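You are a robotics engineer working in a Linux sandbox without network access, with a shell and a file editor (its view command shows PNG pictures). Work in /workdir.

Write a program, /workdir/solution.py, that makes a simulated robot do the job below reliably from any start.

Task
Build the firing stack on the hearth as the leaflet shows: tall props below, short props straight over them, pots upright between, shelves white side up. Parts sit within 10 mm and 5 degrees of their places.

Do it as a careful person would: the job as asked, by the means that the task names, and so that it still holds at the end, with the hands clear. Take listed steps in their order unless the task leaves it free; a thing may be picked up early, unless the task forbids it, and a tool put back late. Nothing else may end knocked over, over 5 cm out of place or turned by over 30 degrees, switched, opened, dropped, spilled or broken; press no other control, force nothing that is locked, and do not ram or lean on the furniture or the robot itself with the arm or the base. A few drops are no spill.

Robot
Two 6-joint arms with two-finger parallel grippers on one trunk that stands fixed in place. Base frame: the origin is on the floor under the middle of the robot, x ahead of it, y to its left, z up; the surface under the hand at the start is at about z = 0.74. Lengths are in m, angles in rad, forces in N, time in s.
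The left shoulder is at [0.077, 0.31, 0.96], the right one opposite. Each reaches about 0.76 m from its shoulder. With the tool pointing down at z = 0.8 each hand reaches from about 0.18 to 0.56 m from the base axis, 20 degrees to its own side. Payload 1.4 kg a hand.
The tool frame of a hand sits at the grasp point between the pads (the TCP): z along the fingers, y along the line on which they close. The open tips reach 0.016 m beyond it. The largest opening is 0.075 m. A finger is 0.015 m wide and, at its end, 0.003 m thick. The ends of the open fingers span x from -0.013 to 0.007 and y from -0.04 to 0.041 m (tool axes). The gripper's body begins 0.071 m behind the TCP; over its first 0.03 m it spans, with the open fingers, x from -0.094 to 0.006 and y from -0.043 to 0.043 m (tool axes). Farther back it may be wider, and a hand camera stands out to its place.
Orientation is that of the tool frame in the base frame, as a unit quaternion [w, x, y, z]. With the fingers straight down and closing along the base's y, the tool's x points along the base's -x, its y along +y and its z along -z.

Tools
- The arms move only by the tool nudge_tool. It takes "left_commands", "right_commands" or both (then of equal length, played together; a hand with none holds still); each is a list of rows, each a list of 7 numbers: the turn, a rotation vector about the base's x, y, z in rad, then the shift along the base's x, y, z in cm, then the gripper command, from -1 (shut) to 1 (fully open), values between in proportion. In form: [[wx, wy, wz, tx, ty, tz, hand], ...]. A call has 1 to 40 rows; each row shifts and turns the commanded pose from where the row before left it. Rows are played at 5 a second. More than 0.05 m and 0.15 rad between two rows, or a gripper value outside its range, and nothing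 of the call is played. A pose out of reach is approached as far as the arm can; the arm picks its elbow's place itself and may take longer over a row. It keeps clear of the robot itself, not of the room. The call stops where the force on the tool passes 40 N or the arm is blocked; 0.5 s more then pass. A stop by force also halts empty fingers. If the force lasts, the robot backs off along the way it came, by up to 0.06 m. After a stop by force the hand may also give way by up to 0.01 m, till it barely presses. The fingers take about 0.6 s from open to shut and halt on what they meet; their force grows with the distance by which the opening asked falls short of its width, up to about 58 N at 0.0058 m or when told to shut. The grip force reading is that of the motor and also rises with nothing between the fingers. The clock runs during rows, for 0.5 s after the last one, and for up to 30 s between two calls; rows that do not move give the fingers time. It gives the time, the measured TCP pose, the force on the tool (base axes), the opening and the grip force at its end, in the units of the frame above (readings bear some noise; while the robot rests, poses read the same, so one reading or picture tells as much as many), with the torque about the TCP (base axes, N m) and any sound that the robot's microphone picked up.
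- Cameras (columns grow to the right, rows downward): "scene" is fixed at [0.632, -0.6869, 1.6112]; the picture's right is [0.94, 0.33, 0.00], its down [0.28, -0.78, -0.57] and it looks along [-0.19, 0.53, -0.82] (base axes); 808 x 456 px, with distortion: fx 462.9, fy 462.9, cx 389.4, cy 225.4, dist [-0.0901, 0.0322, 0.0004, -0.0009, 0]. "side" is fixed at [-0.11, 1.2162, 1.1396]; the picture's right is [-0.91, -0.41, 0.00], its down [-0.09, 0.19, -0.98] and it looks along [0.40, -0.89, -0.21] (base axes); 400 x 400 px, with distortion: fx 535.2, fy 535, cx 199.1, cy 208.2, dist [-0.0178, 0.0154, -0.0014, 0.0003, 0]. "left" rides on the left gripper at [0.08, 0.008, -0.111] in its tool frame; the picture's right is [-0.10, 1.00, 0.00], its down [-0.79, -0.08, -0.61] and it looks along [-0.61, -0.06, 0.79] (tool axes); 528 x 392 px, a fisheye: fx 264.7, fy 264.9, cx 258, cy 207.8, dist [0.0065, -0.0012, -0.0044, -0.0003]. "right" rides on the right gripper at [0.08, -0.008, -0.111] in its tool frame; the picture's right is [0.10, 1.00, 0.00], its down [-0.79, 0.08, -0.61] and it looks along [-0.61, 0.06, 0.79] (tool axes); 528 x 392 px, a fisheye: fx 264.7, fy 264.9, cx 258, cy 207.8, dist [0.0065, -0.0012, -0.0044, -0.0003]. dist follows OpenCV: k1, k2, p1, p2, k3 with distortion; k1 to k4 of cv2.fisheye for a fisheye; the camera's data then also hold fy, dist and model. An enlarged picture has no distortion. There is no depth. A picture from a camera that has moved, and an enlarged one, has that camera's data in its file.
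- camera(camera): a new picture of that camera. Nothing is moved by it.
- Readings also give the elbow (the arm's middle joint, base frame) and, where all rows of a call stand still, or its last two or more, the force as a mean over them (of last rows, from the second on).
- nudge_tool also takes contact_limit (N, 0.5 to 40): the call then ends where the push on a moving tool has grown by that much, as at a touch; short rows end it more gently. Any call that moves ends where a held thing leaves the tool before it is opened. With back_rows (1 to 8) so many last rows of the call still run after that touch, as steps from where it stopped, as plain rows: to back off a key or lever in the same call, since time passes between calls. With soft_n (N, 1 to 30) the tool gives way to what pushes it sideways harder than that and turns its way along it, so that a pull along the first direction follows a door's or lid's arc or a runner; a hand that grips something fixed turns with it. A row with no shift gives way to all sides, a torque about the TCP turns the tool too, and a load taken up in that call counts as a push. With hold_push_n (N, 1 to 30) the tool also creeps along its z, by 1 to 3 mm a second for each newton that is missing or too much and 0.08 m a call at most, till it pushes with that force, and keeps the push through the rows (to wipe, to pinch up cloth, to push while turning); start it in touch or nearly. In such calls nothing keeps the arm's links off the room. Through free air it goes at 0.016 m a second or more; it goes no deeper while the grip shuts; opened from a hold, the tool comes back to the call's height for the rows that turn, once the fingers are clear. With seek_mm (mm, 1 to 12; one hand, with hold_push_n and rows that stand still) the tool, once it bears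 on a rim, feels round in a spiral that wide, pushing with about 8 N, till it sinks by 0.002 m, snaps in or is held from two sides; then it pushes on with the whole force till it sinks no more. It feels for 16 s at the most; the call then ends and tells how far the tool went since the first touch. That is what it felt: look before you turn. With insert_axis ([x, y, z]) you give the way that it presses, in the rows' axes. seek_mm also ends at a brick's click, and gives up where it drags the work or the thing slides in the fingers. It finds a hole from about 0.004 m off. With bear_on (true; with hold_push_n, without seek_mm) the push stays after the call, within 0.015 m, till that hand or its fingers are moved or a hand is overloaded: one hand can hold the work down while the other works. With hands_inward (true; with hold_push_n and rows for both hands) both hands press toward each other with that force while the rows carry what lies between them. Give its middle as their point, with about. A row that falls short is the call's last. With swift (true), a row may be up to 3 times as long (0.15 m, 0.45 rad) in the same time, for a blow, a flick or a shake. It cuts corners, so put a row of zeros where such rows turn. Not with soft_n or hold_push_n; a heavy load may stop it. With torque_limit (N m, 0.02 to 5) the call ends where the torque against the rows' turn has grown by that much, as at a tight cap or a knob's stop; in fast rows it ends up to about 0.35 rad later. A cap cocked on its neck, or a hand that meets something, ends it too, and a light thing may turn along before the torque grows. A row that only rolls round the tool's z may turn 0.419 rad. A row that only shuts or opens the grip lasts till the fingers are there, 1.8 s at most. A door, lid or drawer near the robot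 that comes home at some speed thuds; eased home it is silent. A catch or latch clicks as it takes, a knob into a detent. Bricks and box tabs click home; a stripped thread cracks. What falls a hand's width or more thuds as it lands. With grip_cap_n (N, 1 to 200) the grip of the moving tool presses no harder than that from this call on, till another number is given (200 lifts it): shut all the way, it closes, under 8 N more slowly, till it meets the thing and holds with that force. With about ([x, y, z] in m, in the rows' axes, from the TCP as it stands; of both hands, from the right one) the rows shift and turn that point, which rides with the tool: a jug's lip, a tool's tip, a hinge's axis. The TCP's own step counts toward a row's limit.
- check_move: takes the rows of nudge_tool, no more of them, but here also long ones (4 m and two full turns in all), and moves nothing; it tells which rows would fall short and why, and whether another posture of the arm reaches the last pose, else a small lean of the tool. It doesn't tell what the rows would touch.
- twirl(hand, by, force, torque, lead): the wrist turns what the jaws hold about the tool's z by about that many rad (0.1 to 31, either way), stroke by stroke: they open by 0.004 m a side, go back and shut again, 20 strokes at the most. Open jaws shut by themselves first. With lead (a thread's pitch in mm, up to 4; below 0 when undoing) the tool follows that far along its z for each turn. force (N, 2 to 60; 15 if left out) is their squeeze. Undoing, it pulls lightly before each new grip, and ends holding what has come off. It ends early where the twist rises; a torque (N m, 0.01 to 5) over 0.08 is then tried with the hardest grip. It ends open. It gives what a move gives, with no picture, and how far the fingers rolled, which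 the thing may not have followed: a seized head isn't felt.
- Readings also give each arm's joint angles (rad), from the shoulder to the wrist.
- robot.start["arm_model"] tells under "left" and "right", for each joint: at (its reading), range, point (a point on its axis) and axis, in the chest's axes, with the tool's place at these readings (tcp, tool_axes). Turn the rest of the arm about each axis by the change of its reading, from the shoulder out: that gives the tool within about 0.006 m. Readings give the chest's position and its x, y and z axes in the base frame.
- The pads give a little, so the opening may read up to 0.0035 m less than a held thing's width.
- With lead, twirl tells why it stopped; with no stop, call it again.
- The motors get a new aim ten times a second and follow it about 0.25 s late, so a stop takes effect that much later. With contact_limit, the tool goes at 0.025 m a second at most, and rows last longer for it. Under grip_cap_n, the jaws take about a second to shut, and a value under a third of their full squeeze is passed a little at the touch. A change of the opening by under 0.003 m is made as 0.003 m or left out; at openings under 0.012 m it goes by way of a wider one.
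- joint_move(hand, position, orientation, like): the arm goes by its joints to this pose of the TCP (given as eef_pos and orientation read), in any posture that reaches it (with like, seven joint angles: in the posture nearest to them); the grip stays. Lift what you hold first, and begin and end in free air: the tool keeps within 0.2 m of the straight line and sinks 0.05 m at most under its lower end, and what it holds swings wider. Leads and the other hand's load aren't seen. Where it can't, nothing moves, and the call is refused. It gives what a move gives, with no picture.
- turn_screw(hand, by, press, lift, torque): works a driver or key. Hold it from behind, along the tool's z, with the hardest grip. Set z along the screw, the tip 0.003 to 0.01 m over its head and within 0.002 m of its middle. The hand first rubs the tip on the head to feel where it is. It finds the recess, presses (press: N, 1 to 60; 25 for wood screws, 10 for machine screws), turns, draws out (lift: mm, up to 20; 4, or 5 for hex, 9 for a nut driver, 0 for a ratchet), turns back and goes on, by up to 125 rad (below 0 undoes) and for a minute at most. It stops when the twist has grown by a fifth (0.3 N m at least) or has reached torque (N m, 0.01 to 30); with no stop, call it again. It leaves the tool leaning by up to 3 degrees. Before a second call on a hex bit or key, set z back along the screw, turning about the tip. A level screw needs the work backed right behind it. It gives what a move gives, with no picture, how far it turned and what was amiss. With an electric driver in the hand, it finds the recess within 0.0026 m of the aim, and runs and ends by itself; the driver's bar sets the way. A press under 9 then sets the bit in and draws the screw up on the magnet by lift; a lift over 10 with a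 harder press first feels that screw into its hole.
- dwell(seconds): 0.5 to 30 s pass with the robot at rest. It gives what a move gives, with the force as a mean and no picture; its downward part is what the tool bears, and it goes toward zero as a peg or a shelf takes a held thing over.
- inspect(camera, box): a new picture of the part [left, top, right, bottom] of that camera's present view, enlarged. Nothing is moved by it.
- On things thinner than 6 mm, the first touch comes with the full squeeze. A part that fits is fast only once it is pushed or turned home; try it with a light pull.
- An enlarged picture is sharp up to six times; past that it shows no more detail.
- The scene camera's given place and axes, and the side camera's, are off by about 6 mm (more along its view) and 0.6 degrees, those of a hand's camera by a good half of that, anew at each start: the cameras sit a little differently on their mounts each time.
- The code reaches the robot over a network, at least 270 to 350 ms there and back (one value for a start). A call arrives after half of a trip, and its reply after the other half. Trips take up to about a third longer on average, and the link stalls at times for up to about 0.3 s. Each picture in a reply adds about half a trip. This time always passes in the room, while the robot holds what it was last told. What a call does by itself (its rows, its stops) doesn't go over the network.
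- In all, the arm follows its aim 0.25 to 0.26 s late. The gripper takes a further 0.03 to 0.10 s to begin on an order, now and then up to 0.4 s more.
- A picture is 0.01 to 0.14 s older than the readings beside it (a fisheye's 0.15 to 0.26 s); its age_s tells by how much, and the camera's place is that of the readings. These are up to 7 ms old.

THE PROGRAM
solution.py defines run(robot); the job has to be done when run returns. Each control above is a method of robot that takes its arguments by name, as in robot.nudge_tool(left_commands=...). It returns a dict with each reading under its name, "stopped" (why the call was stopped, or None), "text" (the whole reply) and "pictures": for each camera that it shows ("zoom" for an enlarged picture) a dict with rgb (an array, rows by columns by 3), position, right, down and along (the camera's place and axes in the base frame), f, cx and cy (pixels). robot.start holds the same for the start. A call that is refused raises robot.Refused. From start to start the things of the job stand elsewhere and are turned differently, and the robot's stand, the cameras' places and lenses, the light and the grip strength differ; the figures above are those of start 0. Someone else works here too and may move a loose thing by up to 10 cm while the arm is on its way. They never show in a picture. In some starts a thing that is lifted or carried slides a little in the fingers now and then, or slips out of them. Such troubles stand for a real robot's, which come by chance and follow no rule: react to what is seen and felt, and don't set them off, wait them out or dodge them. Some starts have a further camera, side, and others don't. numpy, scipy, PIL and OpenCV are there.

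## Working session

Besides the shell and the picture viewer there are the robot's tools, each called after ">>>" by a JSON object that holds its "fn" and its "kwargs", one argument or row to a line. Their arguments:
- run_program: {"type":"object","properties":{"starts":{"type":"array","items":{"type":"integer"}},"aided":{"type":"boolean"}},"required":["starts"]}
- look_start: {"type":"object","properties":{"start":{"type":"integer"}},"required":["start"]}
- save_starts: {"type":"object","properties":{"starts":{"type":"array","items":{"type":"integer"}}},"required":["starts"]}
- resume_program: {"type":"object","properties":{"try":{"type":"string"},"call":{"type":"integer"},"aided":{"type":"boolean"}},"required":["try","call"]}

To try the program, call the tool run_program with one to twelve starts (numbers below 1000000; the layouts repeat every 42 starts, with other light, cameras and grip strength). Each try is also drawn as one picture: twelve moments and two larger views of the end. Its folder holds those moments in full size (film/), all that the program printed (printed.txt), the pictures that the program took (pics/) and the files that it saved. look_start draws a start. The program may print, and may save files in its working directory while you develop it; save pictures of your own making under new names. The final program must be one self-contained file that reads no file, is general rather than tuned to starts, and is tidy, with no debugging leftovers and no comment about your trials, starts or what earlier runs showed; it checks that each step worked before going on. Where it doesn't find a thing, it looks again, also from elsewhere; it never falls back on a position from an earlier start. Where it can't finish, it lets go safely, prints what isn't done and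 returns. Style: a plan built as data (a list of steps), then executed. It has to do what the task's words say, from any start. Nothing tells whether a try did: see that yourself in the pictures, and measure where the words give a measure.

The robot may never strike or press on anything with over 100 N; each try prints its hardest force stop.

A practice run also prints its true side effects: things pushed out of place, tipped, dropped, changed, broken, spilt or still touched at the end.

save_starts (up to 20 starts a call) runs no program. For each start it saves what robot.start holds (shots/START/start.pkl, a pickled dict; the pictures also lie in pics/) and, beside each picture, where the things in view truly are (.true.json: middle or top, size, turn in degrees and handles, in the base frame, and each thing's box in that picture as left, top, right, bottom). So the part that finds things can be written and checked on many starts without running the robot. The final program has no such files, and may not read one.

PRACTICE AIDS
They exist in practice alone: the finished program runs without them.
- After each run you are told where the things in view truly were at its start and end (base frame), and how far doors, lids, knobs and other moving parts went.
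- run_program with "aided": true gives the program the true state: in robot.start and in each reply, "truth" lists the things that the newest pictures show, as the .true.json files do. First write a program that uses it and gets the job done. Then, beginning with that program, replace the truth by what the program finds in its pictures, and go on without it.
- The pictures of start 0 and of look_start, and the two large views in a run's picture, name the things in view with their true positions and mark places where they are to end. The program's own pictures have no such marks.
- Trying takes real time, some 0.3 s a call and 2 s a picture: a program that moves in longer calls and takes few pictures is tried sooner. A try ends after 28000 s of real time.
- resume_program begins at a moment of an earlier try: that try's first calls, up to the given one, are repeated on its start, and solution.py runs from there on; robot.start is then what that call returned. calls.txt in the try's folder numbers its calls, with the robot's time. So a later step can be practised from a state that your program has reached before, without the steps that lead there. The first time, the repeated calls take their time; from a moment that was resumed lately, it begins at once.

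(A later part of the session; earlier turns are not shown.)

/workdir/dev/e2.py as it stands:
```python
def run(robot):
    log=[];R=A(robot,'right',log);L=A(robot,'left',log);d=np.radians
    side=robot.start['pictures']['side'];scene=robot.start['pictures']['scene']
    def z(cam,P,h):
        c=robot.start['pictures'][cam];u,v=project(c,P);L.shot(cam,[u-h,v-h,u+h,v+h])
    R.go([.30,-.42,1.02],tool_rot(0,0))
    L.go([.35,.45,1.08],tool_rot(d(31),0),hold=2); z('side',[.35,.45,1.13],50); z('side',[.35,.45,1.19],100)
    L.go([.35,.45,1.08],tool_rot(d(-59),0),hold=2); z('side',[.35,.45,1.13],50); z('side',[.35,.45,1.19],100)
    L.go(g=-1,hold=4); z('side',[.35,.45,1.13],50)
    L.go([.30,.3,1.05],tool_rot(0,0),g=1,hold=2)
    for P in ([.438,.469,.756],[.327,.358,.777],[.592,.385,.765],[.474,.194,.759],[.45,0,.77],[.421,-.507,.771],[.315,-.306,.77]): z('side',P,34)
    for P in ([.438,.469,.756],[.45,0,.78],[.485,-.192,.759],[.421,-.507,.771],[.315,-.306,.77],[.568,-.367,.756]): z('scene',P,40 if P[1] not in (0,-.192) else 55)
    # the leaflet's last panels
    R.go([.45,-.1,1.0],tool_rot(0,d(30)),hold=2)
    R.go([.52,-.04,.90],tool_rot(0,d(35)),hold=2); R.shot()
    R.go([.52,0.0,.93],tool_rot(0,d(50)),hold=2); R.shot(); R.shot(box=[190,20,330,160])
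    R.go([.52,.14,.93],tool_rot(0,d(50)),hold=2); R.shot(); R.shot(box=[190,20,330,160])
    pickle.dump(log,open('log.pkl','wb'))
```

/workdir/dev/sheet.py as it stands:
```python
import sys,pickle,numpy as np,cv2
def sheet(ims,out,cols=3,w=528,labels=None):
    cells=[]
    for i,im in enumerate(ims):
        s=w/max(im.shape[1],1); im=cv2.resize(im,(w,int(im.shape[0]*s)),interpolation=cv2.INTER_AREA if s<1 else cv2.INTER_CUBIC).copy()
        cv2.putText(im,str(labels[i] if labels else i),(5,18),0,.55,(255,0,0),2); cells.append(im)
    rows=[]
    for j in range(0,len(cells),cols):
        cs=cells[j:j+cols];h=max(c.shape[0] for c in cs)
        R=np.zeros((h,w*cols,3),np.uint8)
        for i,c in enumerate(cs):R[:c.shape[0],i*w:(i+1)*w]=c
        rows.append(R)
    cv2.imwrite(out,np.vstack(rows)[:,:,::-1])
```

View /workdir/pics/a.png

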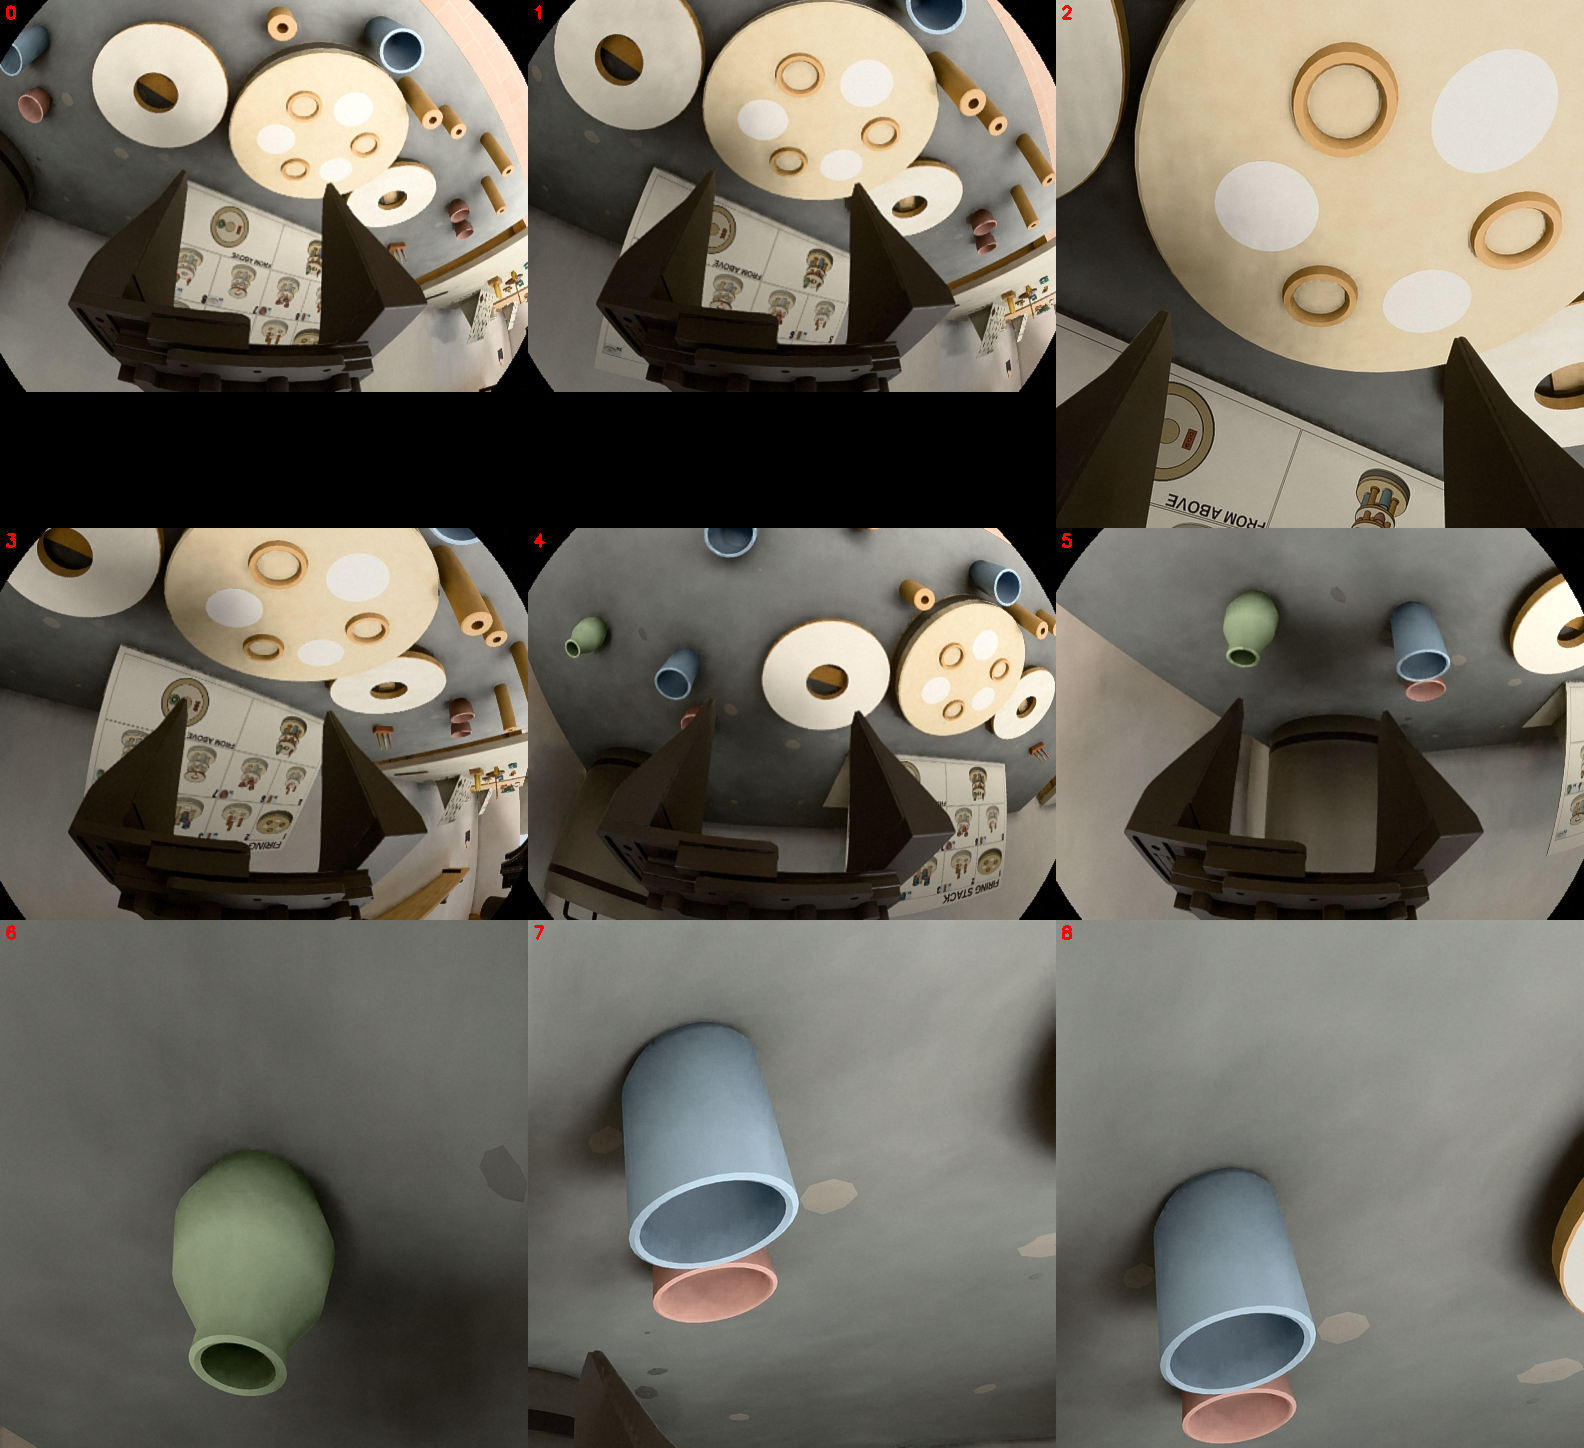

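View /workdir/pics/b.png

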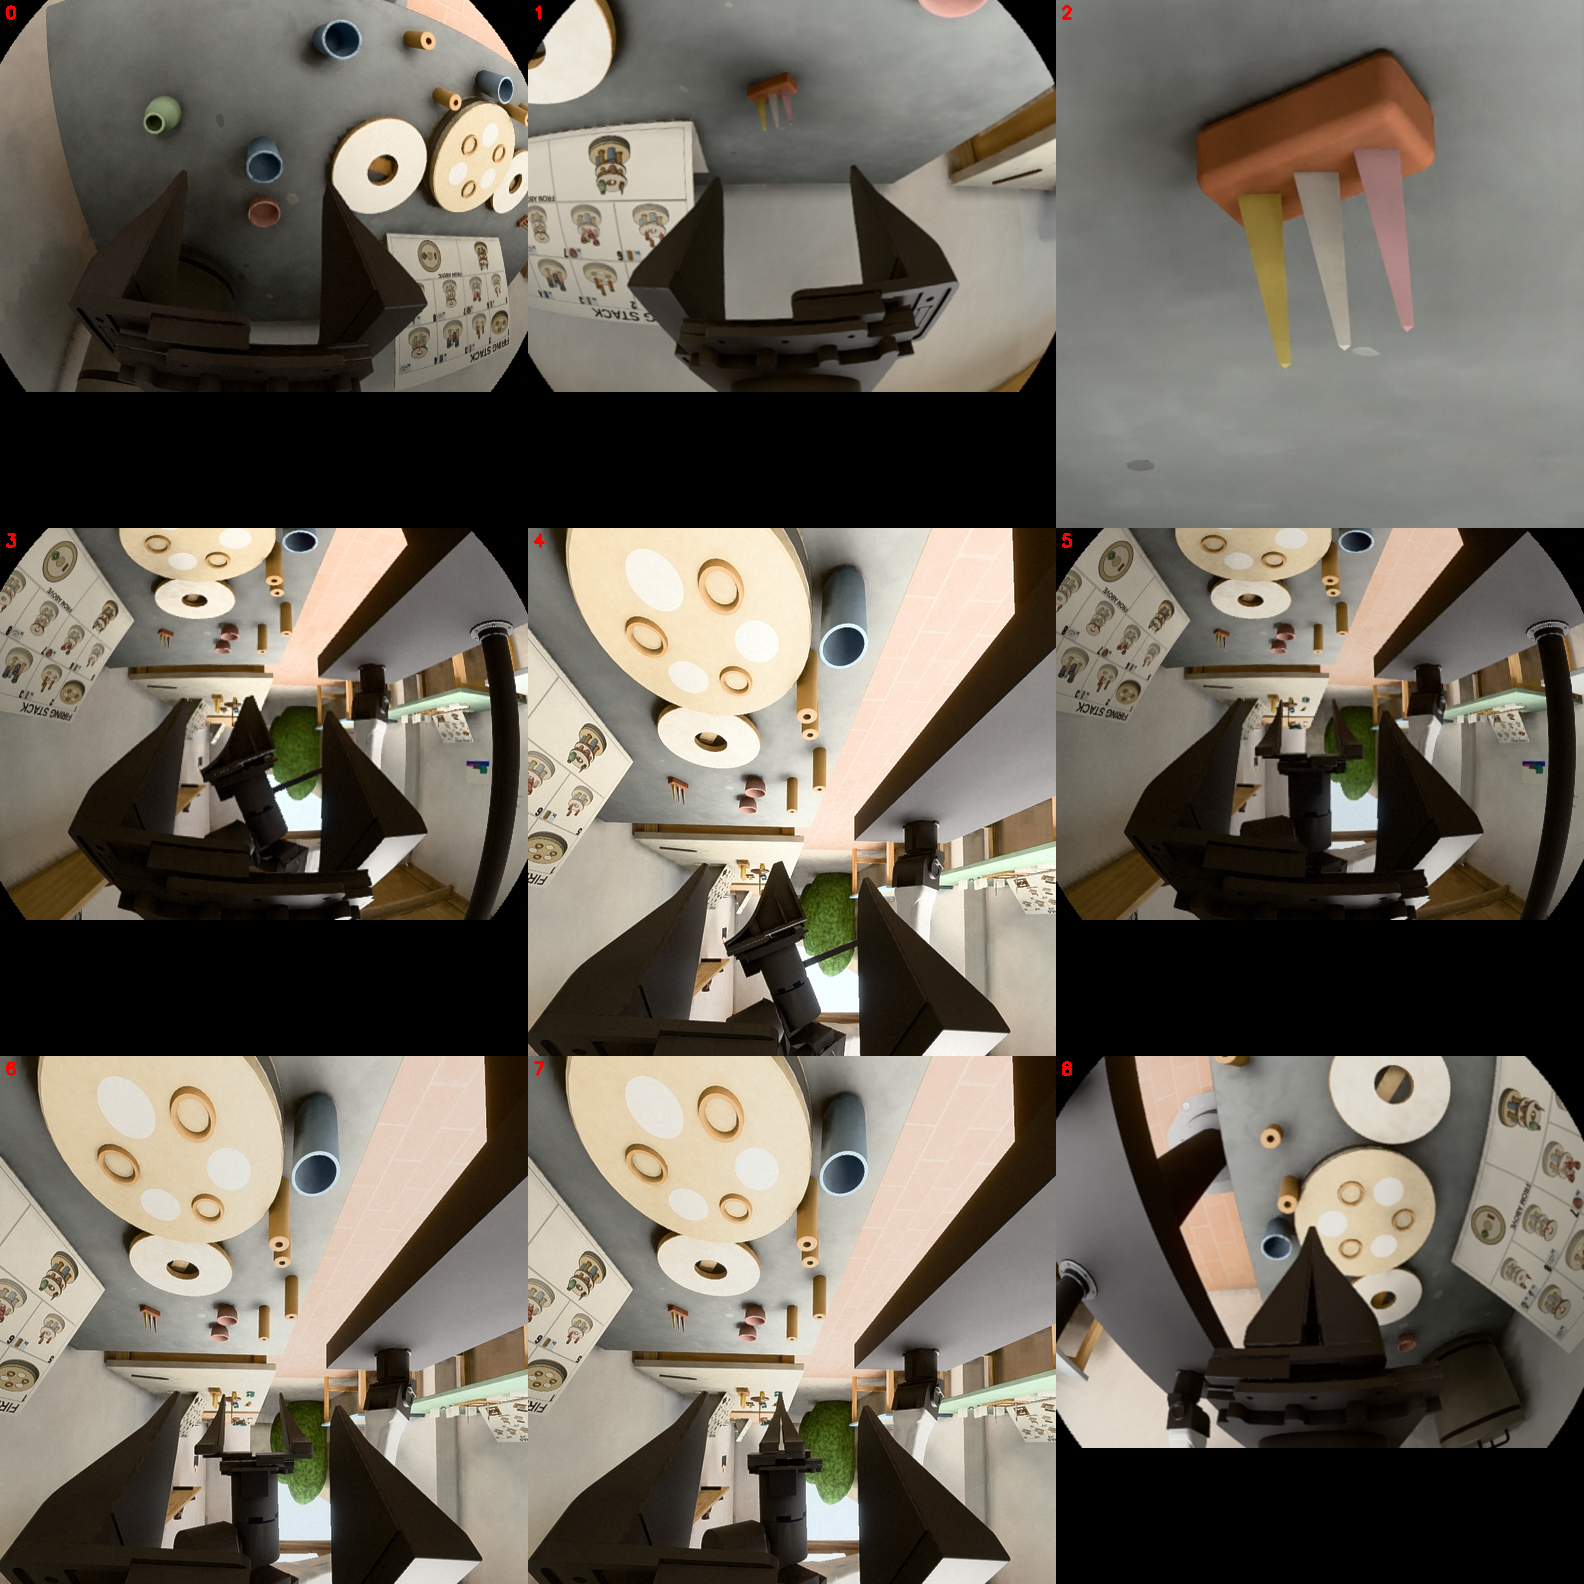

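View /workdir/pics/c.png

```text
The path /workdir/pics/c.png does not exist. Please provide a valid path.
```

```bash
cd /workdir; sed -i 's/,\.45,1\.08\]/,.45,1.0]/g; s/1\.13\]/1.05]/g; s/1\.19\]/1.11]/g; s/\[\.30,\.3,1\.05\]/[.30,.3,1.0]/' dev/e2.py
sed -i "s/u,v=project(c,P);L.shot(cam/u,v=project(c,P);H,W=c['rgb'].shape[:2];u=np.clip(u,h,W-h);v=np.clip(v,h,H-h);L.shot(cam/" dev/e2.py; cat dev/base.py dev/e2.py > solution.py; rm pics/a.png pics/b.png
```

```text
(no output)
```

>>> {"fn": "run_program", "kwargs": {
  "starts": [0],
  "aided": true
}}

```text
start 0: the program ran to its end; ended at 35 s after 32 calls; force stops 0; side effects: none; picture: runs/007_start0/film.png
truly, at the start (base frame, m): tall kiln prop middle [0.329, 0.054, 0.777], turned -98.0 degrees; raw blue beaker middle [0.303, -0.019, 0.77], turned 114.0 degrees; tall kiln prop middle [0.283, 0.244, 0.777], turned -96.0 degrees; raw blue beaker middle [0.315, -0.306, 0.77], turned -15.0 degrees; tall kiln prop middle [0.327, 0.358, 0.777], turned -52.0 degrees; raw blue beaker middle [0.475, -0.376, 0.77], turned 133.0 degrees; kiln shelf middle [0.474, 0.194, 0.759], turned -120.0 degrees; short kiln prop middle [0.315, 0.133, 0.762], turned -112.0 degrees; raw pink bowl middle [0.411, 0.364, 0.756], turned 73.0 degrees; short kiln prop middle [0.354, -0.112, 0.762], turned -90.0 degrees; raw pink bowl middle [0.438, 0.469, 0.756], turned -86.0 degrees; short kiln prop middle [0.285, -0.185, 0.762], turned 16.0 degrees; raw pink bowl middle [0.568, -0.367, 0.756], turned 18.0 degrees; kiln shelf middle [0.485, -0.192, 0.759], turned -103.0 degrees; raw green vase middle [0.421, -0.507, 0.771], turned -38.0 degrees; cone pack middle [0.592, 0.385, 0.765], turned 125.0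 degrees
truly, at the end (base frame, m): tall kiln prop middle [0.329, 0.054, 0.777], turned -98.0 degrees; raw blue beaker middle [0.303, -0.019, 0.77], turned 114.0 degrees; tall kiln prop middle [0.283, 0.244, 0.777], turned -96.0 degrees; raw blue beaker middle [0.315, -0.306, 0.77], turned -15.0 degrees; tall kiln prop middle [0.327, 0.358, 0.777], turned -52.0 degrees; raw blue beaker middle [0.475, -0.376, 0.77], turned 133.0 degrees; kiln shelf middle [0.474, 0.194, 0.759], turned -120.0 degrees; short kiln prop middle [0.315, 0.133, 0.762], turned -112.0 degrees; raw pink bowl middle [0.411, 0.364, 0.756], turned 73.0 degrees; short kiln prop middle [0.354, -0.112, 0.762], turned -90.0 degrees; raw pink bowl middle [0.438, 0.469, 0.756], turned -86.0 degrees; short kiln prop middle [0.285, -0.185, 0.762], turned 16.0 degrees; raw pink bowl middle [0.568, -0.367, 0.756], turned 18.0 degrees; kiln shelf middle [0.485, -0.192, 0.759], turned -103.0 degrees; raw green vase middle [0.421, -0.507, 0.771], turned -38.0 degrees; cone pack middle [0.592, 0.385, 0.765], turned 125.0 degrees
right cmd [ 0.3  -0.42  1.02] err mm [-1.8 -0.7 -0.1] deg [-0.5  0.2 -0.5] F [-2.2, 0.6, -0.8] w 0.0752 0.1 
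left cmd [0.35 0.45 1.  ] err mm [-0.1  1.3 -1.1] deg [ 0.  0. -0.] F [0.2, 0.3, -0.1] w 0.0752 0.0 
left cmd [0.35 0.45 1.  ] err mm [ 0.8  0.9 -1.3] deg [-0.1  0.3  0.4] F [1.5, 2.0, 0.3] w 0.0752 0.2 
left cmd [0.35 0.45 1.  ] err mm [-0.6  0.7 -0.9] deg [-0.1  0.2  0.3] F [-0.4, -0.2, -0.3] w 0.0 41.4 
left cmd [0.3 0.3 1. ] err mm [0.1 0.4 0.1] deg [-0.2  0.2 -0.2] F [0.3, 1.6, -0.4] w 0.0748 0.0 
right cmd [ 0.45 -0.1   1.  ] err mm [ 3.1 -0.3  0.7] deg [0.3 0.3 0.1] F [-0.7, -0.4, -0.6] w 0.0752 0.1 
right cmd [ 0.52 -0.04  0.9 ] err mm [-1.  -0.9  1.5] deg [ 0.   0.2 -0.1] F [-0.7, -1.2, -0.6] w 0.0752 0.0 
right cmd [0.52 0.   0.93] err mm [-0.5  0.3 -2.9] deg [0.  0.5 0. ] F [0.6, 1.3, 0.6] w 0.0752 0.0 
right cmd [0.52 0.14 0.93] err mm [  0.7 -19.1   7.9] deg [ 1.  -0.8  0.2] F [-2.4, -2.5, -0.8] w 0.0752 0.1
```

```bash
cd /workdir; python3 -c "
import sys;sys.path.insert(0,'dev')
from sheet import *
log=pickle.load(open('runs/007_start0/log.pkl','rb'))
P=[e[2]['rgb'] for e in log if e[0]=='pic']
print(len(P))
g=lambda im:(255*(im/255.)**.55).astype(np.uint8)
sheet([g(p) for p in P[:5]],'pics/a.png',w=500);sheet(P[5:12],'pics/b.png',cols=4,w=330);sheet(P[18:],'pics/c.png',w=400)
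"
```

```text
23
```

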